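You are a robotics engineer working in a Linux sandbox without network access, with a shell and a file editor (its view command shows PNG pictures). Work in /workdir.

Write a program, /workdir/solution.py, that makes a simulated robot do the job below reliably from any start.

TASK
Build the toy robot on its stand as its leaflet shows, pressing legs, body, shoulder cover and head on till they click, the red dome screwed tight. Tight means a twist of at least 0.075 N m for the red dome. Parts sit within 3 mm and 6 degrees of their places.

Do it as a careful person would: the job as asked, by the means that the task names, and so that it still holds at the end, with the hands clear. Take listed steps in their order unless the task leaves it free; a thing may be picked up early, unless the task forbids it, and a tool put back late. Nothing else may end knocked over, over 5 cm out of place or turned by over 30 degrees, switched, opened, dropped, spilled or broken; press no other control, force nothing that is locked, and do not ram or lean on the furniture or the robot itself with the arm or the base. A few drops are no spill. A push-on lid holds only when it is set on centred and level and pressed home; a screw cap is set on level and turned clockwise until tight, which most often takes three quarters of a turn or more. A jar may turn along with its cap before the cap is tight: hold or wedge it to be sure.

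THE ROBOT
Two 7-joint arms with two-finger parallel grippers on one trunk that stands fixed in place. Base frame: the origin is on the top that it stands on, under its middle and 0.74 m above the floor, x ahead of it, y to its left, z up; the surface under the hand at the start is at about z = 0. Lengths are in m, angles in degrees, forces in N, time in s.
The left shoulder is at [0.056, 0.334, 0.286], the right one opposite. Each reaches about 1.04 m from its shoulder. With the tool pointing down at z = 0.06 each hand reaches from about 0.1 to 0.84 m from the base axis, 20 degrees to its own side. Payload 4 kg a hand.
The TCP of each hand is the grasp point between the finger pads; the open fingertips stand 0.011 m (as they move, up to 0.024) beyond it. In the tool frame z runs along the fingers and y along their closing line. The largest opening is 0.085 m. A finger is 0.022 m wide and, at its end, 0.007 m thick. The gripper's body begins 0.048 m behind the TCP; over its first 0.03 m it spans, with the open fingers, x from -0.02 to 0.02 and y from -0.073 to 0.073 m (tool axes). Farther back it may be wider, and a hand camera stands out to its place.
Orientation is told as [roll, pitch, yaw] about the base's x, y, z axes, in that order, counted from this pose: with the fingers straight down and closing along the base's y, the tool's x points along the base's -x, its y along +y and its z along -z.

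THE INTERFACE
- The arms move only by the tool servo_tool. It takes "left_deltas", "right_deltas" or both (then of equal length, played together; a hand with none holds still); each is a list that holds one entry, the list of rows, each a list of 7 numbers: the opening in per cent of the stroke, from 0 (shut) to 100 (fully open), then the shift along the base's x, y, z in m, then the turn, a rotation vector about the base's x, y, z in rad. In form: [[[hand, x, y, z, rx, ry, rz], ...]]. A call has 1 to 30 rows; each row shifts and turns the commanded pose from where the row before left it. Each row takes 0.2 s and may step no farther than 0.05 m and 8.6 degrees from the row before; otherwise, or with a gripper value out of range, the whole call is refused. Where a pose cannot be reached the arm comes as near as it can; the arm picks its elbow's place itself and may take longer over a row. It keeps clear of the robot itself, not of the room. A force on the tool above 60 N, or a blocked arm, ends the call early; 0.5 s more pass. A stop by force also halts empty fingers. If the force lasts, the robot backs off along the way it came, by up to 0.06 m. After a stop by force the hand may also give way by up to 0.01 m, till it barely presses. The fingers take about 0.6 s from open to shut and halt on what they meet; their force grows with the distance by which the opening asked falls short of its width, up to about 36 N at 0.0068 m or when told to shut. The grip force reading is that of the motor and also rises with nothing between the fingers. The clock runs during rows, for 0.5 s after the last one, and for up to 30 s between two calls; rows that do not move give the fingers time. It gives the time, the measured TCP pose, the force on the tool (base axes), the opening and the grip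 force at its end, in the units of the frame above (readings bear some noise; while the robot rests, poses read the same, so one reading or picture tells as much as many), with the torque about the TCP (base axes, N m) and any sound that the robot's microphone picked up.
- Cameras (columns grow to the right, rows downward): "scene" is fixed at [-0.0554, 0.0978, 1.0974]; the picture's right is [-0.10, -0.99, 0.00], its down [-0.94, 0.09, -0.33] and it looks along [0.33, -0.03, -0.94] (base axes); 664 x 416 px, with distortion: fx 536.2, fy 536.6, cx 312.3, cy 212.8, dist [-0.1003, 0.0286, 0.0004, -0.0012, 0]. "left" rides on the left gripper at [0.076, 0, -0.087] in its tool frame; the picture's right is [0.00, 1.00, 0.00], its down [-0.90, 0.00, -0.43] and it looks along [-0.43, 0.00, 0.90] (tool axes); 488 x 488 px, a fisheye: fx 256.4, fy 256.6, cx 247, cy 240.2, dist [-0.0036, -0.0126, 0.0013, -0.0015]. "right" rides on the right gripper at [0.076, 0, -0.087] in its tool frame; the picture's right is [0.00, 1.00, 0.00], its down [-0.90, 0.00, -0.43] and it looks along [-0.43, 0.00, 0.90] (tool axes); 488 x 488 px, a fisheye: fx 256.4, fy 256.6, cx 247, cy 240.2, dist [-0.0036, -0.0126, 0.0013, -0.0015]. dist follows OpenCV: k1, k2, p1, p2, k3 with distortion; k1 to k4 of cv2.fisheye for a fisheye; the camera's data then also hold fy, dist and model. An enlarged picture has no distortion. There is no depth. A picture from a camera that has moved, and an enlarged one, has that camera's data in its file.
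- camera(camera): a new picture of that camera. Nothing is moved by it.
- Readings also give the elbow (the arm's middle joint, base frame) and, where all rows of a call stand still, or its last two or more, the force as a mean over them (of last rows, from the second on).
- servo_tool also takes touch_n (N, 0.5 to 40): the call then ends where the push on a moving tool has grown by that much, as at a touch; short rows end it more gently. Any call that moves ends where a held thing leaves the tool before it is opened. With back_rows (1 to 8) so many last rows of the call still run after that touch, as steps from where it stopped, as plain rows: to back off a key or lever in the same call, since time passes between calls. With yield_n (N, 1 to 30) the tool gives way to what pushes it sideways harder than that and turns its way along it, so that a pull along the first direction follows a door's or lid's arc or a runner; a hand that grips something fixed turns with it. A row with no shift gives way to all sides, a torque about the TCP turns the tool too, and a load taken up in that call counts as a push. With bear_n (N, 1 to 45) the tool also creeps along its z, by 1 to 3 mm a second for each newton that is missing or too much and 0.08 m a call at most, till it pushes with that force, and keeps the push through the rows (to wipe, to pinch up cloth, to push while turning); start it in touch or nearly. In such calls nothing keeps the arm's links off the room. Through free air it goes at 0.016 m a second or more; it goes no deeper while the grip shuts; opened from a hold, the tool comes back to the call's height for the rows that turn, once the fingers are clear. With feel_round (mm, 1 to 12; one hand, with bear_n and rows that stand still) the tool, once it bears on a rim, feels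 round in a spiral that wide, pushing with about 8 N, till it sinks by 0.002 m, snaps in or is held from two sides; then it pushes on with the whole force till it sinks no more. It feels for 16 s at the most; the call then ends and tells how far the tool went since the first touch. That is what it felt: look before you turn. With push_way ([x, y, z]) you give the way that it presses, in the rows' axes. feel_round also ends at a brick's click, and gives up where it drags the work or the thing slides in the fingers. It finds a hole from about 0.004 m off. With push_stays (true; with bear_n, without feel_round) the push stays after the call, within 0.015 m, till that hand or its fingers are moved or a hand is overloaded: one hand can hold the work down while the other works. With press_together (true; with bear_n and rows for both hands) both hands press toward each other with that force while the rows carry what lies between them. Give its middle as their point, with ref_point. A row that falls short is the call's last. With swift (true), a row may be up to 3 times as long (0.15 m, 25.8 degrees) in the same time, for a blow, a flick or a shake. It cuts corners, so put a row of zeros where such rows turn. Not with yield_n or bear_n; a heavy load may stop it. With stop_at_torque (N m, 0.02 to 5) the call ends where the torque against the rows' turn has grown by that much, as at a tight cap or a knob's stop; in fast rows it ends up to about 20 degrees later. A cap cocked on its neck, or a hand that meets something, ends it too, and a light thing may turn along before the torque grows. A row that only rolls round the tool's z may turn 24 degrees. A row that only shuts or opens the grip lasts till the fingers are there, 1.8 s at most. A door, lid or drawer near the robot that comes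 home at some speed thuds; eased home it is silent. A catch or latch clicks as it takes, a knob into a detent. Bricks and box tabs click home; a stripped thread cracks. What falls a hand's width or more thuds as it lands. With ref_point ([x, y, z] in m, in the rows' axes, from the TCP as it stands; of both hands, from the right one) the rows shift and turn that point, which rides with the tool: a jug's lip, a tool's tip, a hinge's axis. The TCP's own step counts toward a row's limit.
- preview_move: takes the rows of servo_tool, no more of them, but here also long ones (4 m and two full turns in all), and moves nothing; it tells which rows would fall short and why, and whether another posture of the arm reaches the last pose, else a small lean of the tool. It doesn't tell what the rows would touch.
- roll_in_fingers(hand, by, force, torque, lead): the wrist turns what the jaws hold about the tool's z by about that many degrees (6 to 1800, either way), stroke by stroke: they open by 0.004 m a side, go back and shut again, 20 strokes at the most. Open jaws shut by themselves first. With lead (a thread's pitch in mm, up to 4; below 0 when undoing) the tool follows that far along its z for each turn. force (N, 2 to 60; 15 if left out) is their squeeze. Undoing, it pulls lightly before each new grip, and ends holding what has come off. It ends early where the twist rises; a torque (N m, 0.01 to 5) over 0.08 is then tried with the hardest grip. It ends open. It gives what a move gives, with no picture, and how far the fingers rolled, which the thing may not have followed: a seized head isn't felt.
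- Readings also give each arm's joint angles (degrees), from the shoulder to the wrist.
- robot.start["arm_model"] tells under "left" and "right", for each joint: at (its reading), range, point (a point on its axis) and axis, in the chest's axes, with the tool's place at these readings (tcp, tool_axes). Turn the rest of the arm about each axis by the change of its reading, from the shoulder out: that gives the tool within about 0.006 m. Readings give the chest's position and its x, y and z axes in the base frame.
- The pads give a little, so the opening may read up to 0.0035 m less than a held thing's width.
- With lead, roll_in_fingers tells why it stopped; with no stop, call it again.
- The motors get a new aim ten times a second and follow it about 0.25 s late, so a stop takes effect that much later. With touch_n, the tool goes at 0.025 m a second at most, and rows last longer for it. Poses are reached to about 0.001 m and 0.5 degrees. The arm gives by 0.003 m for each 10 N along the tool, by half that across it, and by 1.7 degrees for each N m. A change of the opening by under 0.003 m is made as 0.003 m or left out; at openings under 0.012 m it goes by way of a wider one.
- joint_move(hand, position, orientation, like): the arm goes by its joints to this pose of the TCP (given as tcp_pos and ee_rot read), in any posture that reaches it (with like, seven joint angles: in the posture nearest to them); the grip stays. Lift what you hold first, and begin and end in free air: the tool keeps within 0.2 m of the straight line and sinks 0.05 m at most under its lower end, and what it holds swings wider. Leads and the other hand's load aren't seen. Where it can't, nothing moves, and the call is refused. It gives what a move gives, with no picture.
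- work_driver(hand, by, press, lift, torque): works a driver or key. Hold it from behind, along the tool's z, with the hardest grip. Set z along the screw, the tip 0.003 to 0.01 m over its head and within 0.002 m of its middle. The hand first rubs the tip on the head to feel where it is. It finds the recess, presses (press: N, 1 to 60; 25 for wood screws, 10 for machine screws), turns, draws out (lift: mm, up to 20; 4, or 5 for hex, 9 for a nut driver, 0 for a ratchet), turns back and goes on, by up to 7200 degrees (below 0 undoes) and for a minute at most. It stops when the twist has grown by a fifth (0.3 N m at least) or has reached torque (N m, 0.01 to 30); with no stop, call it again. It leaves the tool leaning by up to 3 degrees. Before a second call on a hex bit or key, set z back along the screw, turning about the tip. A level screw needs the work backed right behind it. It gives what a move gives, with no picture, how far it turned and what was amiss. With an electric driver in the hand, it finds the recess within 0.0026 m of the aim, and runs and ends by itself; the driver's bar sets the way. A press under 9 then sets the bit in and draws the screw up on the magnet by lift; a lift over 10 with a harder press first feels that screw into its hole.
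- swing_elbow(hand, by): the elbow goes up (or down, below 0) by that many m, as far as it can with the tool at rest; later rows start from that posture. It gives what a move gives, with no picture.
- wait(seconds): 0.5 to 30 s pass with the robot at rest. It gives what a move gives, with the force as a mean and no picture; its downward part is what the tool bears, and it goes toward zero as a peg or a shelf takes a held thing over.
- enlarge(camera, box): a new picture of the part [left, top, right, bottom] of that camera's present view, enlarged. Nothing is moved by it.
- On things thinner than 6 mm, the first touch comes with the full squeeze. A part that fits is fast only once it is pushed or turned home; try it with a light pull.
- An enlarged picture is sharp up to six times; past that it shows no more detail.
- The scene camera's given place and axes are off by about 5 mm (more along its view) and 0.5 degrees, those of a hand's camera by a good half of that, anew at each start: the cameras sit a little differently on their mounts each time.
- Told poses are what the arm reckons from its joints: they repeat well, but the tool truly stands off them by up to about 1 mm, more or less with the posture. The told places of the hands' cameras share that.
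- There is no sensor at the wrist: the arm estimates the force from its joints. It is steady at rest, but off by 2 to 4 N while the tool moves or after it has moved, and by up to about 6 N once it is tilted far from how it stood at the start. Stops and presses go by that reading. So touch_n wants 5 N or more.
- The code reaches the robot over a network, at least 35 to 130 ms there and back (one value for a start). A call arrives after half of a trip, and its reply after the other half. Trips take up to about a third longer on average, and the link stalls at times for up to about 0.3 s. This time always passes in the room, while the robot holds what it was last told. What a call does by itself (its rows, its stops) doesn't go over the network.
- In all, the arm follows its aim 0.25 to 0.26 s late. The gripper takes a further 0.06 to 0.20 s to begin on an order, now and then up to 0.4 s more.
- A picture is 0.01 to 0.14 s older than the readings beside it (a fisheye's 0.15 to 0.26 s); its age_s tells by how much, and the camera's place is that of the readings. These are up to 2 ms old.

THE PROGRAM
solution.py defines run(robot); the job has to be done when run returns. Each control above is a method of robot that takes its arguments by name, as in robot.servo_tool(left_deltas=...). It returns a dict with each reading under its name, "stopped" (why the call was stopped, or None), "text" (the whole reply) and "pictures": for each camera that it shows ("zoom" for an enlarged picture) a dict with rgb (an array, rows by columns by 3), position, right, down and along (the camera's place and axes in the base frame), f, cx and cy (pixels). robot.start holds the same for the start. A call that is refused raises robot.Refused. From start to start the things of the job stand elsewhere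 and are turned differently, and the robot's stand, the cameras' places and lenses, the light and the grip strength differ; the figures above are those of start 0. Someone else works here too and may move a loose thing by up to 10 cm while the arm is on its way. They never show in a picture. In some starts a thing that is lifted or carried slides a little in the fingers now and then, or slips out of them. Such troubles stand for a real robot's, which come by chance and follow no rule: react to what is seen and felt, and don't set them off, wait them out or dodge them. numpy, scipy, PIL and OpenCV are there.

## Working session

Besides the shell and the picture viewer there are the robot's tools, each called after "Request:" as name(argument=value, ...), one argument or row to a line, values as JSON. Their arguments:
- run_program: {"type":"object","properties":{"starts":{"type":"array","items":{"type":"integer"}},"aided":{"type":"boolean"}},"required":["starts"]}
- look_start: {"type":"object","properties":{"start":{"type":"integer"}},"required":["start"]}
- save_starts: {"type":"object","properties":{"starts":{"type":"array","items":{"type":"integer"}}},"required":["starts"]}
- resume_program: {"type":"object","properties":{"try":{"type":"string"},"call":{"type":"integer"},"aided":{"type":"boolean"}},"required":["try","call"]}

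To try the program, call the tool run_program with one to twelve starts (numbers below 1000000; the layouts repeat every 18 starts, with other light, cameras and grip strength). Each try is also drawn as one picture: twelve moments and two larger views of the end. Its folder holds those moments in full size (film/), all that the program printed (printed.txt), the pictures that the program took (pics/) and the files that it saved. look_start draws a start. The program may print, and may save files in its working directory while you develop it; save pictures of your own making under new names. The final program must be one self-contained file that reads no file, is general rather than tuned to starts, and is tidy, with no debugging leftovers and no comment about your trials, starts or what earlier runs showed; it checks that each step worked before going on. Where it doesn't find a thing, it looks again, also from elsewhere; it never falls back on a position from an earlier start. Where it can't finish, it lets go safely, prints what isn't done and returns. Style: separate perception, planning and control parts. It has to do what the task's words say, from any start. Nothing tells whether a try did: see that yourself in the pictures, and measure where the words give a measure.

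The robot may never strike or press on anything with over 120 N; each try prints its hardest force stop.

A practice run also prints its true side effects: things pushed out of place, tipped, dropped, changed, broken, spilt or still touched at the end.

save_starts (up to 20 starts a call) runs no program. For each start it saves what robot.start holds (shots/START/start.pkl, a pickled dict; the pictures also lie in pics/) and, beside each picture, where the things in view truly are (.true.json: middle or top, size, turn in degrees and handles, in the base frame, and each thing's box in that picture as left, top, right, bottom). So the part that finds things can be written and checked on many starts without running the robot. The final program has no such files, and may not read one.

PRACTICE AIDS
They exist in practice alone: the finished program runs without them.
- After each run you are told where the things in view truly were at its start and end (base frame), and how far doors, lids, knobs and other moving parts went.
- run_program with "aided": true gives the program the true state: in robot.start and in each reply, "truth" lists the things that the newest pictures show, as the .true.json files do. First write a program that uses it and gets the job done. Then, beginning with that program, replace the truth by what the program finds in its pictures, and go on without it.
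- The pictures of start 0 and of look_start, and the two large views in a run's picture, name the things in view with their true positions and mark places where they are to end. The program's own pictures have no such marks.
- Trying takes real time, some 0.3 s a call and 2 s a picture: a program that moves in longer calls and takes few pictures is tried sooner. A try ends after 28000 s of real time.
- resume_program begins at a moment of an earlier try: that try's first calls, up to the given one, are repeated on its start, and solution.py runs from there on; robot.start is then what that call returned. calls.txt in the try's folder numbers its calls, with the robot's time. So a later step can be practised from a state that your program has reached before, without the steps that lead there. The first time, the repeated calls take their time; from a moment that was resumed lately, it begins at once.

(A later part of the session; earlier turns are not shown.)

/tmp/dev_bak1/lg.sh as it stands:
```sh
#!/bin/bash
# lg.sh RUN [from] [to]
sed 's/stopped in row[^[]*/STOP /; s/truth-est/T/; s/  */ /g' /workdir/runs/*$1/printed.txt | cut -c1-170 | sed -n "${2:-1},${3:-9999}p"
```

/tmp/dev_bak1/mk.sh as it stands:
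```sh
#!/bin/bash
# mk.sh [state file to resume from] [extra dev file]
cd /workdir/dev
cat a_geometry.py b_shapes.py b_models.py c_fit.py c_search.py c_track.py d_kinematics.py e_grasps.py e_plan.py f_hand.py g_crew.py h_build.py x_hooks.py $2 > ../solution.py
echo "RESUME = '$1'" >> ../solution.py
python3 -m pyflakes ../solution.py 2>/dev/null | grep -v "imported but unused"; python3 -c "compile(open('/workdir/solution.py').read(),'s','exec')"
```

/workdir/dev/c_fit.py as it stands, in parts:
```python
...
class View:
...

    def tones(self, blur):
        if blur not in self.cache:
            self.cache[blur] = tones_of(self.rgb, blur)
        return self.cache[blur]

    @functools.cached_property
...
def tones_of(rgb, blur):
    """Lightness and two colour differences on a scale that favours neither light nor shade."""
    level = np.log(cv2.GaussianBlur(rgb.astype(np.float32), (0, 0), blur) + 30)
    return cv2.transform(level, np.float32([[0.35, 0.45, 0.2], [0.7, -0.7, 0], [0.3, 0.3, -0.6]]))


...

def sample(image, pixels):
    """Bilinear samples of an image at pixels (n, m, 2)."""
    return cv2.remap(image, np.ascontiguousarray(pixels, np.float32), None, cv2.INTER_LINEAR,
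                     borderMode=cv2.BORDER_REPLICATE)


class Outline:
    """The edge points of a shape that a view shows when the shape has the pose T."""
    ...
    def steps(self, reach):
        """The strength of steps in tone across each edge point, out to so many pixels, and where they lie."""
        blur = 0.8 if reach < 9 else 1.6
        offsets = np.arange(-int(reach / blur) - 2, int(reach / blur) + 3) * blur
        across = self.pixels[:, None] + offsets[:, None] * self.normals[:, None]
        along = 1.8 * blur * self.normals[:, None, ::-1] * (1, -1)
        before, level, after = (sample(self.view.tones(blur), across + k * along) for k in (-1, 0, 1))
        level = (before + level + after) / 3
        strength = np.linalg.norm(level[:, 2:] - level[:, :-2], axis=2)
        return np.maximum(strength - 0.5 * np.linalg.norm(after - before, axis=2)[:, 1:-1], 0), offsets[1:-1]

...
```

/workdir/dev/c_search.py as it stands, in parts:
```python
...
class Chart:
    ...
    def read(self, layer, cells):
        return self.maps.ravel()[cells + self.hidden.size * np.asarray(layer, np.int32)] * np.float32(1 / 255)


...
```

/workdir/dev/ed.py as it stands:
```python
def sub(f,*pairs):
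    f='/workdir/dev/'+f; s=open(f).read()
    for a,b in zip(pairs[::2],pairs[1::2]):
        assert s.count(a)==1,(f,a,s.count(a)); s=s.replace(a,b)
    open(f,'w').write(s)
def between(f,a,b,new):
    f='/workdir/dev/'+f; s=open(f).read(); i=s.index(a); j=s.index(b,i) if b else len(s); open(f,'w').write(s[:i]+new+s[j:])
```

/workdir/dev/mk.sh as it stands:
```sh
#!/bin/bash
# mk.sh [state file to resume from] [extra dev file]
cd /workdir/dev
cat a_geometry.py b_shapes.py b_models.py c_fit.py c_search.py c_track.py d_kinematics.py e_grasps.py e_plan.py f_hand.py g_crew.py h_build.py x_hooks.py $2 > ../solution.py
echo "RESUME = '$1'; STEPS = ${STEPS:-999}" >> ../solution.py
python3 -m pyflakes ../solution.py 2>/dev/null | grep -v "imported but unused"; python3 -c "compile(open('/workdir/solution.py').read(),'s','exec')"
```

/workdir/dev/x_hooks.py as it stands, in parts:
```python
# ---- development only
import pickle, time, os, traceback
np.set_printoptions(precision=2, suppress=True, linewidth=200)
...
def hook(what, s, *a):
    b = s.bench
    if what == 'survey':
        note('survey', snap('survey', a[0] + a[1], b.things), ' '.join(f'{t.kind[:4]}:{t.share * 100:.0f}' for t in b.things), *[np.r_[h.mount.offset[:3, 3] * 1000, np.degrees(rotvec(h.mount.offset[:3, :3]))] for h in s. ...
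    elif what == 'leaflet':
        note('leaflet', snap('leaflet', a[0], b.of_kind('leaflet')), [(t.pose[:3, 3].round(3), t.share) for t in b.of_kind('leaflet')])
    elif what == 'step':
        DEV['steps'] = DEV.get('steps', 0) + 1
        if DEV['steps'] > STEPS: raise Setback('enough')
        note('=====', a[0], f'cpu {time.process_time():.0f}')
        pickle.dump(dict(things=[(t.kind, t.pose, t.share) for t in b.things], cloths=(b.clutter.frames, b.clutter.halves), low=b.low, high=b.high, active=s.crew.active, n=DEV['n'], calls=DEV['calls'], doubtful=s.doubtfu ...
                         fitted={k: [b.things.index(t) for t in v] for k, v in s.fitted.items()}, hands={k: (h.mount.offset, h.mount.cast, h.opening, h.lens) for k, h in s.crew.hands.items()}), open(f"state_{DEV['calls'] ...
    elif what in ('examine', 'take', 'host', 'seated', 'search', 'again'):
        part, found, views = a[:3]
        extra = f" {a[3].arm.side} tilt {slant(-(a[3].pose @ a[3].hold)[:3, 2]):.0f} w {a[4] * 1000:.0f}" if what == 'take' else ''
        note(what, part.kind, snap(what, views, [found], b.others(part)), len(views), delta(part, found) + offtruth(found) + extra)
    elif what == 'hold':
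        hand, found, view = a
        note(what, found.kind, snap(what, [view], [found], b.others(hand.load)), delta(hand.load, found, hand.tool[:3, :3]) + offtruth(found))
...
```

```bash
cd /workdir/dev; cat h_build.py
```

```text
# ======================================================================================================================
# Control: taking, putting down and fitting one part
# ======================================================================================================================

TWIST, PRESS, CLICK = 0.12, 14.0, (30.0, 39.0)
SURROUNDINGS = Boxes.spanning((-0.04, 0.04, -0.04, 0.04, -0.02, 0.01)).corners()


class Astray(Setback):
    """What a part is to be fitted to is not where it should be."""


class Fitter:
    """The handling of single parts; each move is checked by sight or touch."""

    def __init__(self, crew, scout):
        self.crew, self.scout, self.bench = crew, scout, crew.bench

    def grip(self, part, pick):
        """Goes to a part, makes sure that it is still there and closes the fingers on it."""
        hand, width = self.crew.engage(pick.arm.side), grasps_of(part.shape).widths[pick.grasp]
        part.pose = pick.pose
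        if not self.crew.travel(hand, pick.posture):
            raise Setback(f'there is no way to the {part.kind}')
        views = self.scout.side_views(hand, [part], part.middle) + [hand.look_at(part.hull)]
        found = refit(part, views, self.bench.others(part), belief(0.001, 0.7))
        hook('take', self, part, found, views, pick, width)
        if found.share < min(0.4, 0.7 * part.share) or apart(part.shape, found.pose, part.pose) > 0.006:
            raise Setback(f'the {part.kind} is no longer where it was')
        part.become(found)
        tool, start, hand.opening = part.pose @ pick.hold, hand.tool, width + PLAY
        if hand.approach(tool, -tool[:3, 2], (0.045, 0.03)) and hand.approach(tool, -tool[:3, 2], (0.015, 0), 0.004, 8):
            hand.set_opening(0.0)
            off = inverse(tool) @ hand.tool
            note('gripped', hand.width, width, off[:3, 3] / MM, np.degrees(rotvec(off[:3, :3])))
            if max(width - 0.005, 0.0012) < hand.width < width + 0.002:
                hand.hold = pick.hold @ pose(rot(rotvec(off[:3, :3]) * EY), off[:3, 3] * (1 - EY))
                return hand
            hand.set_opening(max(width, hand.width) + PLAY)
        hand.glide(start, 0.012)
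        raise Setback(f'the fingers did not get a proper hold of the {part.kind}')

    def take(self, part, pick):
        """Grips a part and notes how it looks in the fingers."""
        hand = self.grip(part, pick)
        hand.load = part
        view = hand.look_at(part.hull)
        hand.imprint = Imprint(part, hand.tool, view, self.bench.others(part))
        hook('hold', self, hand, hand.imprint.first, view)
        hand.holds_at(hand.imprint.first.pose)

    def lift(self, hand):
        if hand.glide(shifted(hand.tool, STANDOFF * EZ), 0.01)['stopped']:
            raise Setback(f'the {hand.load.kind} did not come up')

    def check_hold(self, hand, planned, view=None, least=0.0):
        """Sees whether the load has shifted in the fingers by more than the least, and too far from the plan."""
        part, view = hand.load, view or hand.look_at(hand.load.hull)
        found = hand.imprint.follow(part.pose, hand.tool, view)
        fresh = Imprint(found, hand.tool, view, self.bench.others(part))
        if found.share > 0.72 and len(fresh) > 1.3 * len(hand.imprint):
            note('reimprint', len(hand.imprint), len(fresh))
            hand.imprint, found = fresh, fresh.first
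        hook('hold', self, hand, found, view)
        if apart(part.shape, found.pose, part.pose) > least:
            hand.holds_at(found.pose)
        if apart(part.shape, part.pose, hand.tool @ inverse(planned)) > 0.005:
            raise Setback(f'the {part.kind} slid in the fingers')

    def let_go(self, hand):
        """Opens the fingers a little and draws the hand back."""
        hand.load = None
        hand.set_opening(min(hand.width + PLAY, STROKE))
        tool = hand.tool
        hand.glide(shifted(tool, -STANDOFF * tool[:3, 2]), 0.012)

    def shove(self, part, push):
        """Slides a part along with the shut fingers."""
        hand = self.crew.engage(push.arm.side)
        if not self.crew.travel(hand, push.posture):
            raise Setback(f'there is no way to the {part.kind}')
        hand.set_opening(0.0)
        back = -push.tool[:3, 2]
        if hand.approach(push.tool, back, (0.03,)) and hand.approach(push.tool, back, (0.01, 0), 0.004, 8):
            hand.approach(push.tool, push.way, (1,), 0.003)
            part.pose = shifted(part.pose, (hand.tool - push.tool)[:3, 3] * (1 - EZ) - 0.004 * unit(push.way))
            hand.glide(shifted(hand.tool, -0.003 * unit(push.way)))
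        note('shoved', push.way / MM, (hand.tool - push.tool)[:3, 3] / MM)
        hand.glide(shifted(hand.tool, STANDOFF * back), 0.012)

    def deliver(self, hand, itinerary, pick, aside=False):
        """Brings the load to the best place for it; gives the seat if that was one."""
        part, planned = hand.load, hand.hold
        placing = itinerary.destination(pick._replace(hold=planned, posture=hand.posture), aside)
        if placing is None or not self.crew.travel(hand, placing.posture):
            raise Setback(f'the {part.kind} cannot be put anywhere')
        hook('placing', self, hand, placing)
        hover = hand.tool
        try:
            self.check_hold(hand, planned)
            (self.insert if placing.seat else self.put_down)(hand, placing, planned)
        except Setback as setback:
            if isinstance(setback, Slip):
                part.pose, part.share = placing.pose, 0.1
            hand.glide(hover if hand.load else shifted(hand.tool, max((hover - hand.tool)[2, 3], 0.0) * EZ), 0.01)
            raise
        return placing.seat

    def put_down(self, hand, placing, planned):
        part = hand.load
        if not hand.approach(placing.pose @ hand.hold, EZ, (0.012,)):
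            self.bench.clutter = Boxes.join([self.bench.clutter, part.shape.boxes.at(placing.pose)])
            raise Setback(f'something lies where the {part.kind} was to go')
        self.check_hold(hand, planned)
        if hand.approach(placing.pose @ hand.hold, EZ, (0.006,)):
            hand.approach(placing.pose @ hand.hold, EZ, (-0.002,), 0.001, 5)
        note('put down', (part.pose - placing.pose)[:3, 3] / MM, hand.reading('contact_force'))
        self.let_go(hand)
        part.pose = placing.pose

    def abandon(self, hand):
        """Lowers a load over a free spot, just as it is held, till it touches."""
        part = hand.load
        for spot in self.bench.free_spots(part, 8):
            if self.crew.reach(hand, shifted(hand.tool, spot + 0.1 * EZ - part.middle)):
                break
        hand.glide(shifted(hand.tool, -part.hull[:, 2].min() * EZ), 0.005, touch_n=5)
        self.let_go(hand)

    def insert(self, hand, placing, planned):
        """Measures the seat, feels the load into it and lets go."""
        part, seat, doubt = hand.load, placing.seat, Doubt()
        for _ in range(3):
            views, hover = self.scout.side_views(hand, seat.hosts, seat.mouths.mean(0)), hand.tool
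            self.measure(seat, part, views, belief((0.002, 0.002, 0.001), (1.0, 1.0, 2.0)), 0.003)
            if hand.approach(placing.pose @ hand.hold, EZ, (seat.joint.entry + 0.008,)):
                if self.feel_in(hand, placing, planned, views, doubt):
                    break
            hand.glide(hover, 0.01)
        else:
            raise Astray(f'the {part.kind} does not go in')
        self.leave(hand, placing)

    def leave(self, hand, placing):
        """Lets go of a load that is on its seat; a dome that is held from above is screwed down first."""
        part = hand.load
        if placing.seat.joint.screws and slant(-hand.tool[:3, 2]) < 12:
            self.screw(hand, placing.seat)
            part.fast = True
        self.let_go(hand)
        part.pose = placing.pose

    def push_on(self, hand, seat):
        """Sets a load straight that has gone some way into its seat; tells whether it then went home."""
        part = hand.load
        placing = Placing(seat, inverse(seat.pose) @ part.shape.likest(seat.pose, part.pose), 0.0)
        home = placing.pose @ hand.hold
        hand.glide(shifted(home, (seat.offset(part)[2] + seat.joint.entry) * EZ), 0.002)
        if self.press_home(hand, home, placing):
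            self.leave(hand, placing)
            return True
        self.back_off(hand, seat)
        return False

    def measure(self, seat, part, views, prior, spread):
        """Brings the poses of a seat's hosts up to date."""
        for host in seat.hosts if views else ():
            found = refit(host, views, self.bench.others(host, part), prior, spread)
            hook('host', self, host, found, views)
            moved = host.kind not in FURNISHINGS and apart(host.shape, host.pose, found.pose) > 0.005
            if found.share < (0.4 if moved else 0.22):
                raise Astray(f'the {host.kind} is not where it should be')
            host.become(found)

    def look_in(self, hand, seat):
        """A view of the load and of its seat."""
        return hand.look_at(np.concatenate([hand.load.hull, seat.mouths.mean(0) + SURROUNDINGS]))

    def feel_in(self, hand, placing, planned, views, doubt):
        """Lowers the load onto its seat, spot after spot while the hosts stay put; tells whether it went home."""
        part, seat, entry = hand.load, placing.seat, placing.seat.joint.entry
        view, others = self.look_in(hand, seat), self.bench.others(*seat.hosts)
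        self.check_hold(hand, planned, view)
        self.measure(seat, part, views + [view], belief(0.001, 1.0), 0.001)
        doubt.renew(unit(seat.mouths.mean(0) - view.eye))
        shown = showing(seat.hosts, view, others)[0]
        for _ in range(4):
            home, aim = placing.pose @ hand.hold, doubt.likeliest()
            tool = shifted(home, aim)
            if hand.approach(tool, EZ, (entry + 0.008, entry + 0.005)):
                hand.approach(tool, EZ, (entry + 0.0025, placing.drop or -0.003), 0.001, 6)
            landing = (hand.tool - home)[:3, 3]
            note('probe', aim[:2] / MM, landing / MM, 'entry', entry / MM, f'shown {shown:.2f}')
            if landing[2] < entry - 0.003 and self.press_home(hand, home, placing):
                return True
            doubt.rule_out(aim, landing)
            view = self.back_off(hand, seat)
            stayed = showing(seat.hosts, view, others)[0] >= 0.6 * shown
            hand.glide(shifted(hand.tool, max(entry + 0.008 - (hand.tool - home)[2, 3], 0.0) * EZ), 0.005)
            if not stayed:
                note('host moved')
                break
            self.check_hold(hand, planned, least=0.0008)
        return False

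    def back_off(self, hand, seat):
        """Raises the load a little and gives a view of its seat; if the hosts come along, it leaves the load there."""
        part, low, others = hand.load, hand.tool, self.bench.others(*seat.hosts)
        hand.glide(shifted(low, 0.003 * EZ))
        view, tool = self.look_in(hand, seat), hand.tool
        hosts = [refit(host, [view], others, belief(0.003, 2.0), 0.003) for host in seat.hosts]
        hand.glide(shifted(tool, 0.0035 * EZ))
        view = self.look_in(hand, seat)
        risen = [Thing(host.kind, hand.tool @ inverse(tool) @ host.pose) for host in hosts]
        note('backed off', showing(risen, view, others)[1], showing(hosts, view, others)[1])
        if showing(risen, view, others)[1] > 1.1 * showing(hosts, view, others)[1] + 3:
            hand.glide(low)
            self.let_go(hand)
            raise Astray(f'the {part.kind} is stuck')
        return view

    def press_home(self, hand, home, placing):
        """Presses a load that has entered its seat till it clicks or is down; tells whether it got there."""
        part, joint, level = hand.load, placing.seat.joint, home[2, 3] + placing.drop
        if not joint.clicks:
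            return joint.screws or hand.tool[2, 3] < level + 0.001 or hand.press(PRESS)[2, 3] < level + 0.003
        for force in CLICK:
            hand.press(force)
            if part.fast:
                return True
        return False

    def screw(self, hand, seat):
        """Turns the dome down from straight above until the twist has twice shown it to be tight."""
        hand.load, place, tight = None, np.r_[seat.mouths[0, :2], hand.tool[2, 3] - 0.002], 0
        hand.set_opening(hand.width + PLAY)
        for _ in range(6):
            hand.approach(pose(align(hand.tool[:3, 2], -EZ) @ hand.tool[:3, :3], place), EZ, (0.004, 0.002, 0))
            reply = hand.call(hand.robot.roll_in_fingers, hand=hand.side, by=720, force=15, torque=TWIST, lead=1.0)
            note('screw', (hand.tool[:3, 3] - place) / MM, reply['stopped'], reply.get('fingers rolled'), hand.width)
            hand.opening, tight = hand.width, tight + ('twist' in (reply['stopped'] or ''))
            if tight == 2:
                return
        raise Setback('the dome does not come tight')

    def straighten(self, part, pick, bearing):
        """Turns a seated part to a bearing, past it both ways so that what it sits on comes round, too."""
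        hand = self.grip(part, pick)
        level = part.pose
        for degrees in (3.5, -3.5, 0.0):
            R = turn(EZ, bearing + degrees - heading(level[:3, 0]))
            part.pose = pose(R @ level[:3, :3], level[:3, 3])
            hand.glide(part.pose @ hand.hold)
        self.let_go(hand)


# ======================================================================================================================
# Control: the job, step by step
# ======================================================================================================================

class Builder:
    """Works through the leaflet and takes a step up again after a setback."""

    PATIENCE = 16

    def __init__(self, robot):
        self.bench = Bench()
        self.crew = Crew(robot, self.bench)
        self.scout, self.arms = Scout(self.crew), list(self.crew.arms.values())
        self.fitter, self.fitted = Fitter(self.crew, self.scout), {kind: [] for kind in LEAFLET}
        self.handlings, self.failed, self.doubtful = collections.Counter(), collections.defaultdict(list), False

    def undone(self):
        return [kind for kind in LEAFLET if len(self.fitted[kind]) < COUNTS[kind]]

    def step(self):
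        """The kind of part that is next, and how many of them are fitted."""
        kind = (self.undone() or ['stand'])[0]
        return kind, len(self.fitted[kind])

    def postures(self):
        return {side: hand.posture for side, hand in self.crew.hands.items()}

    def build(self):
        if not self.bench.things:
            self.scout.survey()
        self.fitted['stand'] = self.bench.of_kind('stand')
        while self.undone() or self.doubtful:
            kind, _ = step = self.step()
            if self.handlings[step] > self.PATIENCE:
                raise Setback(f'the {kind} could not be fitted')
            hook('step', self, kind)
            self.handlings[step] += 1
            try:
                if self.doubtful:
                    self.review()
                else:
                    self.advance(kind, self.handlings[step] - 1)
                    self.doubtful = not self.undone()
            except Setback as setback:
                print('Setback:', setback)
                self.doubtful |= isinstance(setback, (Astray, Slip))

    def loose(self, kind):
        """The loose parts of a kind; one that has not been seen yet stands in as lost."""
        if len(self.bench.of_kind(kind)) < COUNTS[kind]:
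            self.bench.things.append(Thing(kind, pose(p=(0.3, 0.2, -0.2)), 0.0))
        return [part for part in self.bench.of_kind(kind) if part not in self.fitted[kind]]

    def advance(self, kind, handled):
        """Brings a part of this kind to its seat, or to a place from which it can be gripped better."""
        joint, hemmed = LEAFLET[kind], []
        for part in filter(self.scout.examine, self.loose(kind)):
            seats = [seat for seat in seats_on(kind, joint, self.fitted[joint.host])
                     if not seat.taken(kind, self.bench, part)]
            for seat in seats:
                if (part.fast or not joint.fastens) and seat.holds(part):
                    return self.tick_off(part, seat)
            caught = [seat for seat in seats if seat.has_caught(part)]
            itinerary = Itinerary(self.bench, self.arms, part, caught or seats,
                                  DEAD_END if caught else REGRASP + handled, self.failed[kind])
            pick = itinerary.pick(part.pose, self.postures(), self.crew.active)
            if pick:
                return self.handle(part, itinerary, pick, seats)
            hemmed.append(itinerary)
        self.failed[kind].clear()
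        for itinerary in hemmed:
            push = shove_for(itinerary, self.postures())
            if push:
                return self.fitter.shove(itinerary.part, push)
        self.handlings[self.step()] += 3
        raise Setback(f'no {kind} was found that can be gripped')

    def handle(self, part, itinerary, pick, seats):
        hand = self.crew.hands[pick.arm.side]
        self.bench.things.sort(key=lambda thing: thing is not part)
        self.failed[part.kind].append(pick)
        try:
            self.fitter.take(part, pick)
            seat = pick.placing.seat
            if not (seat in seats and seat.has_caught(part) and self.fitter.push_on(hand, seat)):
                self.fitter.lift(hand)
                seat = self.fitter.deliver(hand, itinerary, pick)
        finally:
            self.set_aside(hand, itinerary, pick)
        self.failed[part.kind].pop()
        if seat in seats and (part.fast or not seat.joint.fastens):
            views = self.scout.side_views(hand, [part], part.middle) + [hand.look_at(part.hull)]
            if not (self.is_seated(part, views) or part.fast):
                raise Setback(f'the {part.kind} does not sit in its place')
            self.tick_off(part, seat)

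    def tick_off(self, part, seat):
        part.pose = part.shape.likest(part.pose, seat.pose)
        self.fitted[part.kind].append(part)
        if part.kind == 'dome':
            self.straighten()

    def set_aside(self, hand, itinerary, pick):
        """Puts down what the hand still holds."""
        for _ in range(3):
            try:
                if hand.load:
                    hand.glide(shifted(hand.tool, 0.015 * EZ), touch_n=10)
                    self.fitter.deliver(hand, itinerary, pick, aside=True)
            except Setback as setback:
                print('Setback:', setback)
        if hand.load:
            self.fitter.abandon(hand)

    def is_seated(self, part, views):
        found = refit(part, views, self.bench.others(part), belief(0.002, 2.0), 0.004)
        hook('seated', self, part, found, views)
        if found.share < 0.25 or np.linalg.norm(found.middle - part.middle) > 0.004:
            return False
        part.become(found)
        return True

    def straighten(self):
        """Turns the toy, which the dome's twist has taken along as far as its joints have play, to face the front."""
        (head,), seats = self.fitted['head'], seats_on('head', LEAFLET['head'], self.fitted['cover'])
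        pick = Itinerary(self.bench, self.arms, head, seats, DEAD_END).pick(head.pose, self.postures(), self.crew.active)
        if pick:
            self.fitter.straighten(head, pick, heading(self.fitted['stand'][0].pose[:3, 0]))

    def review(self):
        """Finds the stand again with what is built on it; a part that has come off it counts as loose again."""
        stand, parts = self.fitted['stand'][0], [part for kind in LEAFLET for part in self.fitted[kind]]
        toy = toy_on(stand, parts)
        if not self.scout.examine(toy, [stand, *parts]):
            self.handlings[self.step()] += 3
            raise Astray('the stand was not found')
        for thing in [*parts, stand]:
            thing.pose = toy.pose @ inverse(stand.pose) @ thing.pose
        for part in parts:
            joint = LEAFLET[part.kind]
            if not (part.fast or self.fitted.get(joint.keeper)):
                if not self.is_seated(part, self.scout.views_of(part, heading(stand.pose[:3, 1]))):
                    self.fitted[part.kind].remove(part)
        self.doubtful = False

    def finish(self):
        """Takes the hands away and tells what is not done."""
        if self.undone():
            print('Not done:', ', '.join(self.undone()))
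        if self.crew.active:
            self.crew.park(self.crew.hands[self.crew.active])


def run(robot):
    builder = Builder(robot)
    for stage in (builder.build, builder.finish):
        try:
            stage()
        except Setback as setback:
            print('Given up:', setback)
    hook('end', builder)
```

```bash
cd /workdir/dev; cat f_hand.py; cat sm.sh seg.sh lg.sh
```

```text
# ======================================================================================================================
# Control: one arm with its gripper and camera
# ======================================================================================================================

class Setback(Exception):
    """A step did not go as planned."""


class Refusal(Setback):
    """The robot would not make a move."""


class Slip(Setback):
    """The load has left the fingers."""


def rows_between(start, goal, pace):
    """Equal steps from one tool pose straight to another."""
    shift, spin = goal[:3, 3] - start[:3, 3], rotvec(goal[:3, :3] @ start[:3, :3].T)
    count = int(max(np.linalg.norm(shift) / pace, np.linalg.norm(spin) / 0.12)) + 1
    return [np.r_[shift, spin] / count] * count


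class Hand:
    """Sends the calls for one arm; the newest readings are shared by both."""

    def __init__(self, robot, side, readings):
        self.robot, self.side, self.readings = robot, side, readings
        self.chain = Chain(robot.start['arm_model'][side], robot.start['chest position'])
        self.lens, self.mount = robot.start['pictures'][side], Mount()
        self.opening, self.load, self.hold, self.imprint, self.idle = STROKE, None, np.eye(4), None, 0.0

    def call(self, control, **arguments):
        try:
            reply = control(**arguments)
        except self.robot.Refused as why:
            raise Refusal(str(why)) from why
        self.readings.update(reply)
        if self.load:
            self.load.fast |= 'snap' in str(reply.get('heard'))
            self.load.pose = self.tool @ inverse(self.hold)
            if self.width < 0.0012 or 'left the tool' in str(reply.get('stopped')):
                part, self.load = self.load, None
                part.pose, part.share = shifted(part.pose, -part.hull[:, 2].min() * EZ), 0.0
                raise Slip(f'the {part.kind} slipped out of the fingers')
        return reply

    def reading(self, name):
        return np.array(self.readings[f'{self.side}_{name}'], float)

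    @property
    def posture(self):
        return np.radians(self.reading('joint angles'))

    @property
    def tool(self):
        R = Rotation.from_euler('xyz', self.reading('ee_rot'), degrees=True).as_matrix()
        return pose(R @ TOOL_DOWN, self.reading('tcp_pos'))

    @property
    def width(self):
        return float(self.reading('width'))

    @property
    def boxes(self):
        """The hand and its load in the tool frame."""
        load = self.load.shape.boxes.at(inverse(self.hold)) if self.load else NOTHING
        return Boxes.join([hand_boxes(self.width), load])

    @property
    def mask(self):
        """What stands in the camera's way, in the tool frame."""
        load = self.load.shape.boxes.at(inverse(self.hold)) if self.load else NOTHING
        return Boxes.join([Boxes.join([finger_boxes(self.width), PALM[:2]]).grown(1.5 * MM), load])

    def holds_at(self, T):
        """Takes note that the load has the pose T."""
        self.load.pose, self.hold = T, inverse(T) @ self.tool

    def rest(self):
        self.call(self.robot.wait, seconds=0.5)
        self.idle = self.reading('contact_force')[2]

    def play(self, steps, **options):
        """Plays rows of shifts and turns with the present opening."""
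        rows = [[float(np.clip(100 * self.opening / STROKE, 0, 100))] + [float(v) for v in step] for step in steps]
        for first in range(0, len(rows), 30):
            reply = self.call(self.robot.servo_tool, **{self.side + '_deltas': [rows[first:first + 30]]}, **options)
            if reply['stopped']:
                break
        return reply

    def glide(self, goal, pace=0.03, **options):
        """Goes straight to a tool pose, by at most the pace in each row."""
        return self.play(rows_between(self.tool, goal, pace), **options)

    def approach(self, goal, back, gaps, pace=0.005, touch_n=15):
        """Nears a pose along a line and mends its aim at each of the gaps to it; tells whether it met nothing."""
        return not any(self.glide(shifted(goal, gap * back), pace, touch_n=touch_n)['stopped'] for gap in gaps)

    def press(self, force):
        """Presses down and takes the push back again; gives the tool's pose under the push."""
        self.play(np.zeros((10, 6)), bear_n=force, push_way=[0, 0, -1])
        lowest = self.tool
        note('press', force, self.reading('contact_force'), self.reading('wrist_torque'))
        for _ in range(4):
            push = self.reading('contact_force')[2] - self.idle
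            if push > 5:
                self.play(np.outer((1, 0, 0), (0, 0, 0.18 * MM * push, 0, 0, 0)))
                note('eased', (self.tool - lowest)[:3, 3] / MM, self.reading('contact_force'), self.idle)
        return lowest

    def set_opening(self, opening):
        self.opening = opening
        return self.play([np.zeros(6)])

    def swing(self, posture):
        """Goes by the joints to a posture; tells whether the arm took about that one."""
        goal = self.chain.forward(posture[None])[2][0]
        turned = Rotation.from_matrix(goal[:3, :3] @ TOOL_DOWN).as_euler('xyz', degrees=True)
        try:
            reply = self.call(self.robot.joint_move, hand=self.side, position=goal[:3, 3].tolist(),
                              orientation=turned.tolist(), like=np.degrees(posture).tolist())
        except Refusal as why:
            note('REFUSED', np.degrees(self.posture).round(), np.degrees(posture).round(), goal[:3, 3], why)
            return self.trace(posture)
        if reply['stopped']:
            raise Setback(f'the {self.side} arm was stopped on its way')
        if np.abs(self.posture - posture).max() > np.radians(20):
            note('POSTURE OFF', np.degrees(self.posture).round(), np.degrees(posture).round())
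        return np.abs(self.posture - posture).max() < np.radians(20)

    def trace(self, posture):
        """Leads the tool along the way that a move by the joints would take, for as long as the arm keeps to that."""
        way = np.linspace(self.posture, posture, int(np.abs(posture - self.posture).sum() / 0.06) + 2)
        if way[0, 5] < np.radians(5) or way[-1, 5] < np.radians(15):
            return False
        tools = self.chain.forward(way)[2]
        for first in range(1, len(way), 6):
            poses = [self.tool, *tools[first:first + 6]]
            if self.play([row for a, b in zip(poses, poses[1:]) for row in rows_between(a, b, 0.04)])['stopped']:
                raise Setback(f'the {self.side} arm was stopped on its way')
            note('trace', (self.tool - poses[-1])[:3, 3] * 1000, np.degrees(self.posture - way[first:first + 6][-1]).round())
            if (np.linalg.norm((self.tool - poses[-1])[:3, 3]) > 0.005
                    or np.abs(self.posture - way[first:first + 6][-1]).max() > np.radians(25)):
                return False
        return True

    def lens_box(self, low, high):
        """The box in the fisheye picture that is enlarged to this window of the image plane."""
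        corners = np.array([[(x, y) for x in (low[0], high[0])] for y in (low[1], high[1])])
        radius = np.maximum(np.linalg.norm(corners, axis=-1, keepdims=True), 1e-9)
        bend = np.arctan(radius)
        bend = bend * (1 + sum(k * bend ** (2 * n + 2) for n, k in enumerate(self.lens['dist'])))
        u, v = np.moveaxis(corners / radius * bend * self.lens['f'] + (self.lens['cx'], self.lens['cy']), -1, 0)
        box = np.round([u[:, 0].max() - 1, v[0].max() - 1, u[:, 1].min() + 1, v[1].min() + 1])
        return np.clip(box, 0, self.lens['rgb'].shape[0]).astype(int).tolist()

    def photograph(self, middle, half, tiles=1):
        """A view of a square window of the image plane, put together from tiles by tiles enlarged pictures."""
        corner, side, pictures = np.array(middle) - half, 2 * half / tiles, []
        for place in itertools.product(range(tiles), repeat=2):
            box = self.lens_box(corner + side * (np.array(place) - 0.02), corner + side * (np.array(place) + 1.02))
            pictures.append(self.call(self.robot.enlarge, camera=self.side, box=box)['pictures']['zoom'])
        hand = Boxes.join([finger_boxes(self.width), PALM[:2]]).grown(1.5 * MM)
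        return View(stitch(pictures, corner, 2 * half) if tiles > 1 else pictures[0], self.mount, hand.at(self.tool))

    def look_at(self, points):
        """A view that takes in the points."""
        self.rest()
        local = (carry(inverse(self.tool), points) - CAMERA_PLACE) @ CAMERA_AXES
        plane = np.clip(local[:, :2] / np.maximum(local[:, 2:], 0.01), -0.9, 0.9)
        half = min(max(np.ptp(plane, axis=0).max() / 2 + 0.06, 0.17), 0.8)
        return self.photograph((plane.min(0) + plane.max(0)) / 2, half, 1 + int(half > 0.5))
#!/bin/bash
# sm.sh RUN : one line per handling
./lg.sh $1 | python3 -c "
import sys,re
out=''
for l in sys.stdin:
    m=re.match(r'\[(\d+) (\d+)s\] (.*)',l.strip())
    if not m: continue
    c,t,r=m.groups(); w=r.split(); sh=re.search(r'share (\S+)',r); sh=sh.group(1)[1:] if sh else ''
    if w[0]=='=====': out+=f'\n{c} {w[1]}:'
    elif w[0] in('examine','search','take','seated'): out+=' '+dict(examine='ex',search='SEARCH',take='tk',seated='ok')[w[0]]+sh
    elif w[0]=='hold':
        v=[float(x) for x in re.findall(r'-?\d+\.\d*',r)[:6]]
        if max(map(abs,v[:3]))>1.5 or max(map(abs,v[3:]))>3 or float('0'+sh)<0.35: out+=f' H({v[0]:.0f},{v[1]:.0f},{v[2]:.0f},r{v[4]:.0f}){sh}'
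    elif w[0]=='placing': out+=' >'+w[1]
    elif w[0]=='probe': out+='.'
    elif w[0] in('shoved','host') and w[-1] in ('moved',): out+='|'
    elif w[0]=='shoved': out+=' SHOVE'
    elif w[0]=='press': out+='p'
    elif w[0] in('SOUND',): out+=' '+w[1]
    elif w[0] in('STOPPED','Setback:','REFUSED','POSTURE','Given'): out+=' !'+(r[:60] if w[0] in('STOPPED','Setback:') else w[0])
print(out)"
seg () 
{ 
    ./lg.sh $1 | awk -v a=$2 -v b=$3 '{n=substr($1,2)+0; if(n>=a&&n<=b)print}' | cut -c1-150
}
seg "$@"
#!/bin/bash
# lg.sh RUN [from] [to]
d=$(ls -d /workdir/runs/*$1); f=$d/log.txt; [ -f $f ] || f=$d/printed.txt
sed 's/stopped in row [0-9]* ([a-z]* hand)://; s/truth-est/T/; s/  */ /g; s/\[ /[/g' $f | cut -c1-170 | sed -n "${2:-1},${3:-9999}p"
```

```bash
cd /workdir/dev; cat > /tmp/e.py <<'E'
exec(open('ed.py').read())
sub('c_fit.py','''    def tones(self, blur):
        if blur not in self.cache:
            self.cache[blur] = tones_of(self.rgb, blur)
        return self.cache[blur]
''','''    def tones(self, blur, pixels):
        """The tones of the blurred picture at pixels (n, m, 2)."""
        if blur not in self.cache:
            self.cache[blur] = np.int16(4096 * tones_of(self.rgb, blur))
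        return np.float32(1 / 4096) * cv2.remap(self.cache[blur], np.ascontiguousarray(pixels, np.float32), None,
                                                cv2.INTER_LINEAR, borderMode=cv2.BORDER_REPLICATE)
''','''def sample(image, pixels):
    """Bilinear samples of an image at pixels (n, m, 2)."""
    return cv2.remap(image, np.ascontiguousarray(pixels, np.float32), None, cv2.INTER_LINEAR,
                     borderMode=cv2.BORDER_REPLICATE)


''','','''(sample(self.view.tones(blur), across + k * along) for''','''(self.view.tones(blur, across + k * along) for''')
sub('x_hooks.py',"f'cpu {time.process_time():.0f}')\n        pickle","f'cpu {time.process_time():.0f} rss {resource.getrusage(resource.RUSAGE_SELF).ru_maxrss / 1024:.0f}')\n        pickle","import pickle, time","import resource, pickle, time")
E
python3 /tmp/e.py; python3 t_mem.py | tail -4; for s in 112 117 118 121 123; do echo == $s; ./sm.sh 036_start$s; done
```

```text
body 429.0625
    loose_guesses battery 106 MB base 165
    best_fits battery 58 MB base 196
battery 429.0625
== 112

132 foot: ex.77 tk.74 >stand. ok.74
192 foot: ex.73 tk.64 >stand... ok.73
275 leg: ex.71 tk.73 >foot......... snapp ok.77
484 leg: ex.68 tk.74 >table
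524 leg: ex.73 tk.73 >foot.. snapp ok.76
610 hip: ex.74 tk.71 >leg. ok.73
668 body: ex.60 tk.71 >hip. snapp ok.77
741 battery: ex.70 tk.65 >body. ok.68
801 battery: ex.70 tk.60 >body. ok.72
860 panel: ex.64 tk.48 >body.p ok.42
922 cover: ex.71 tk.73 >body. snapp ok.67
986 arm: ex.66 tk.68 >table
1023 arm: ex.67 tk.63 >post....
1111 arm: ex.67 tk.68 >body.. ok.68
1184 arm: ex.63 tk.61 >table
1227 arm: ex.65 tk.63 >post....p
1326 arm: ex.67 tk.68 >body H(-0,2,-0,r0).86. ok.68
1385 collar: ex.70 tk.72 >cover.. ok.68
1455 head: ex.62 tk.67 >cover. snapp ok.72
1518 dome: ex.60 tk.66 >head. !STOPPED the twist at the wrist rose to the torque asked for  !STOPPED the twist at the wrist rose to the torque asked for  ok.70 tk.75
1613 antenna: ex.65 tk.64 >head. ok.65
1674 antenna: ex.66 tk.65 >head. ok.63
1731 stand: ex.36 ok.62 ok.61 ok.60 ok.58
== 117

132 foot: ex.67 tk.64 >stand. ok.68
190 foot: ex.78 tk.68 !STOPPED the held thing left the tool; the commanded pose is  !Setback: the foot slipped out of the fingers
218 foot: ex.61 ok.72
238 foot: SEARCH.63 ex.67 tk.63 >stand. ok.69
313 leg: ex.72 tk.73 >foot.... snapp ok.74
417 leg: ex.71 tk.71 >foot... snapp ok.77
506 hip: ex.69 tk.66 >leg. ok.69
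564 body: ex.65 tk.72 >hip. snapp ok.78
642 battery: ex.64 tk.58 >body. ok.72
702 battery: ex.66 tk.58 >body. ok.74
764 panel: ex.67 tk.72 >table
802 panel: ex.73 tk.70 >body.p ok.68
867 cover: ex.71 tk.71 >body. snapp ok.61
934 arm: ex.66 tk.70 >table
974 arm: ex.67 tk.63 >post.
1025 arm: ex.68 tk.64 >body.. ok.67
1096 arm: ex.68 tk.64 >table H(-2,1,4,r4).83 >table !Setback: the arm slid in the fingers
1140 arm: ex.65 tk.65 >post.
1192 arm: ex.68 tk.65 >body.. ok.67
1271 collar: ex.66 tk.77 >cover. ok.51
1329 head: ex.65 tk.65 !STOPPED the held thing left the tool; the commanded pose is  !Setback: the head slipped out of the fingers
1356 head: ex.43 ok.67 ok.65 ok.58
1390 head: SEARCH.62 ex.61 tk.63 >cover H(0,-0,5,r-0).96 >table !Setback: the head slid in the fingers
1460 head: ex.66 tk.74 >cover. snapp ok.71
1523 dome: ex.54 tk.60 >head. !STOPPED the twist at the wrist rose to the torque asked for  !STOPPED the twist at the wrist rose to the torque asked for  ok.65 tk.72
1618 antenna: ex.63 tk.59 >head. ok.63
1677 antenna: ex.64 tk.63 >head....... ok.58
1826 stand: ex.38 ok.66 ok.65 ok.60 ok.61
== 118

130 foot: ex.71 tk.73 >stand. ok.71
192 foot: ex.67 tk.72 >stand. ok.75
250 leg: ex.63 tk.71 >table
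287 leg: ex.71 tk.73 >foot H(-0,-2,-0,r-0).84. snapp ok.73
354 leg: ex.67 tk.72 >foot. snapp ok.76
419 hip: ex.65 tk.73 >leg. ok.76
482 body: ex.68 tk.76 >hip. snapp ok.79
554 battery: ex.62 tk.71 >body. ok.75
613 battery: ex.69 tk.63 >body >table H(1,2,1,r0).90 !Setback: the body is not where it should be
672 battery: ex.45 ok.64
687 battery: ex.64 tk.65 >body.. ok.70
778 panel: ex.75 tk.62 !REFUSED >slot..
858 panel: ex.67 tk.73 >body. ok.68
915 cover: ex.58 tk.72 >body H(1,2,1,r0).91. snapp ok.59
979 arm: ex.63 tk.66 >table
1017 arm: ex.63 tk.58 >post.p
1071 arm: ex.60 tk.63 >body. ok.64
1131 arm: ex.58 tk.68 >table
1173 arm: ex.64 tk.65 >post..p
1246 arm: ex.64 tk.64 >body H(-1,-2,-1,r0).83. ok.68
1304 collar: ex.56 tk.70 >cover. ok.53
1367 head: ex.69 tk.72 >cover... snapp ok.76
1458 dome: ex.58 tk.62 H(-0,-0,-0,r0).34 >head. !STOPPED the twist at the wrist rose to the torque asked for  !STOPPED the twist at the wrist rose to the torque asked for  ok.62 tk.76
1552 antenna: ex.65 tk.67 >head. ok.64
1611 antenna: ex.45 tk.37 >head............ >table !Setback: the antenna does not go in
1848 antenna: ex.47 ok.60 ok.65 ok.57
1883 antenna: ex.48 tk.53 >head. ok.54
1942 stand: ex.51 ok.57 ok.65 ok.54 ok.53
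== 121

132 foot: ex.70 tk.72 >stand. ok.70
196 foot: ex.72 tk.73 >stand. ok.71
254 leg: ex.71 tk.68 >table
294 leg: ex.71 tk.70 >foot. snapp ok.78
357 leg: ex.71 tk.75 >foot. snapp ok.78
421 hip: ex.70 tk.72 >leg. ok.76
479 body: ex.58 tk.58 !REFUSED >table
533 body: ex.68 tk.73 >hip. snapp ok.75
610 battery: ex.68 tk.70 >body. ok.72
671 battery: ex.68 tk.68 >body. ok.71
729 panel: ex.72 tk.74 >body. ok.65
790 cover: ex.64 tk.66 >body. snapp ok.57
855 arm: ex.65 tk.68 >table
893 arm: ex.66 tk.60 >post...p
974 arm: ex.66 tk.63 >body. ok.65
1032 arm: ex.64 tk.65 >table
1076 arm: ex.71 tk.68 >post....p
1174 arm: ex.64 tk.63 >body.. ok.63
1247 collar: ex.66 tk.71 >cover... ok.36
1336 head: ex.55 tk.72 >cover. snapp ok.76
1403 dome: ex.59 tk.68 >head.
1452 dome: ex.62 tk.67 !STOPPED the twist at the wrist rose to the torque asked for  !STOPPED the twist at the wrist rose to the torque asked for  ok.65 tk.74
1525 antenna: ex.63 tk.65 >head. ok.62
1584 antenna: ex.67 tk.66 >head.. ok.60
1656 stand: ex.41 ok.68 ok.65 ok.57 ok.57
== 123

130 foot: ex.73 tk.69 >stand. ok.70
192 foot: ex.69 tk.70 >stand. ok.58
249 leg: ex.66 tk.70 >foot. snapp ok.73
314 leg: ex.76 tk.72 >foot. snapp ok.77
377 hip: ex.74 tk.73 >leg. ok.71
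435 body: ex.73 tk.75 thud !STOPPED stopped (left hand): the held thing left the tool; t !Setback: the body slipped out of the fingers
463 body: ex.60 ok.73
478 body: SEARCH.76 ex.69 tk.77 >table
531 body: ex.62 tk.74 >hip H(1,0,4,r-1).90 >table !Setback: the body slid in the fingers
592 body: ex.70 tk.74 >hip. snapp ok.75
664 battery: ex.69 tk.68 >body. ok.74
722 battery: ex.66 tk.65 >body. ok.73
779 panel: ex.79 tk.78 >body. ok.56
840 cover: ex.71 tk.66 >body. snapp ok.62
904 arm: ex.66 tk.63 !REFUSED >post.
966 arm: ex.66 tk.63 >body. ok.61
1027 arm: ex.68 tk.62 >table
1069 arm: ex.69 tk.65 !STOPPED the held thing left the tool; the commanded pose is  !Setback: the arm slipped out of the fingers
1096 arm: ex.49 ok.60
1113 arm: SEARCH.70 ex.64 tk.65 >post.p
1177 arm: ex.64 tk.64 >body. ok.65
1239 collar: ex.65 tk.45 >cover. ok.64
1298 head: ex.70 tk.72 >cover. snapp ok.73
1360 dome: ex.64 tk.62 >head. !STOPPED the twist at the wrist rose to the torque asked for  !STOPPED the twist at the wrist rose to the torque asked for  ok.65 tk.73
1454 antenna: ex.58 tk.63 >head. ok.57
1511 antenna: ex.60 tk.61 !REFUSED !REFUSED >head. ok.64
1584 stand: ex.41 ok.59 ok.61 ok.58 ok.49
```

```bash
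cd /workdir/dev; ./mk.sh
```

```text
(no output)
```

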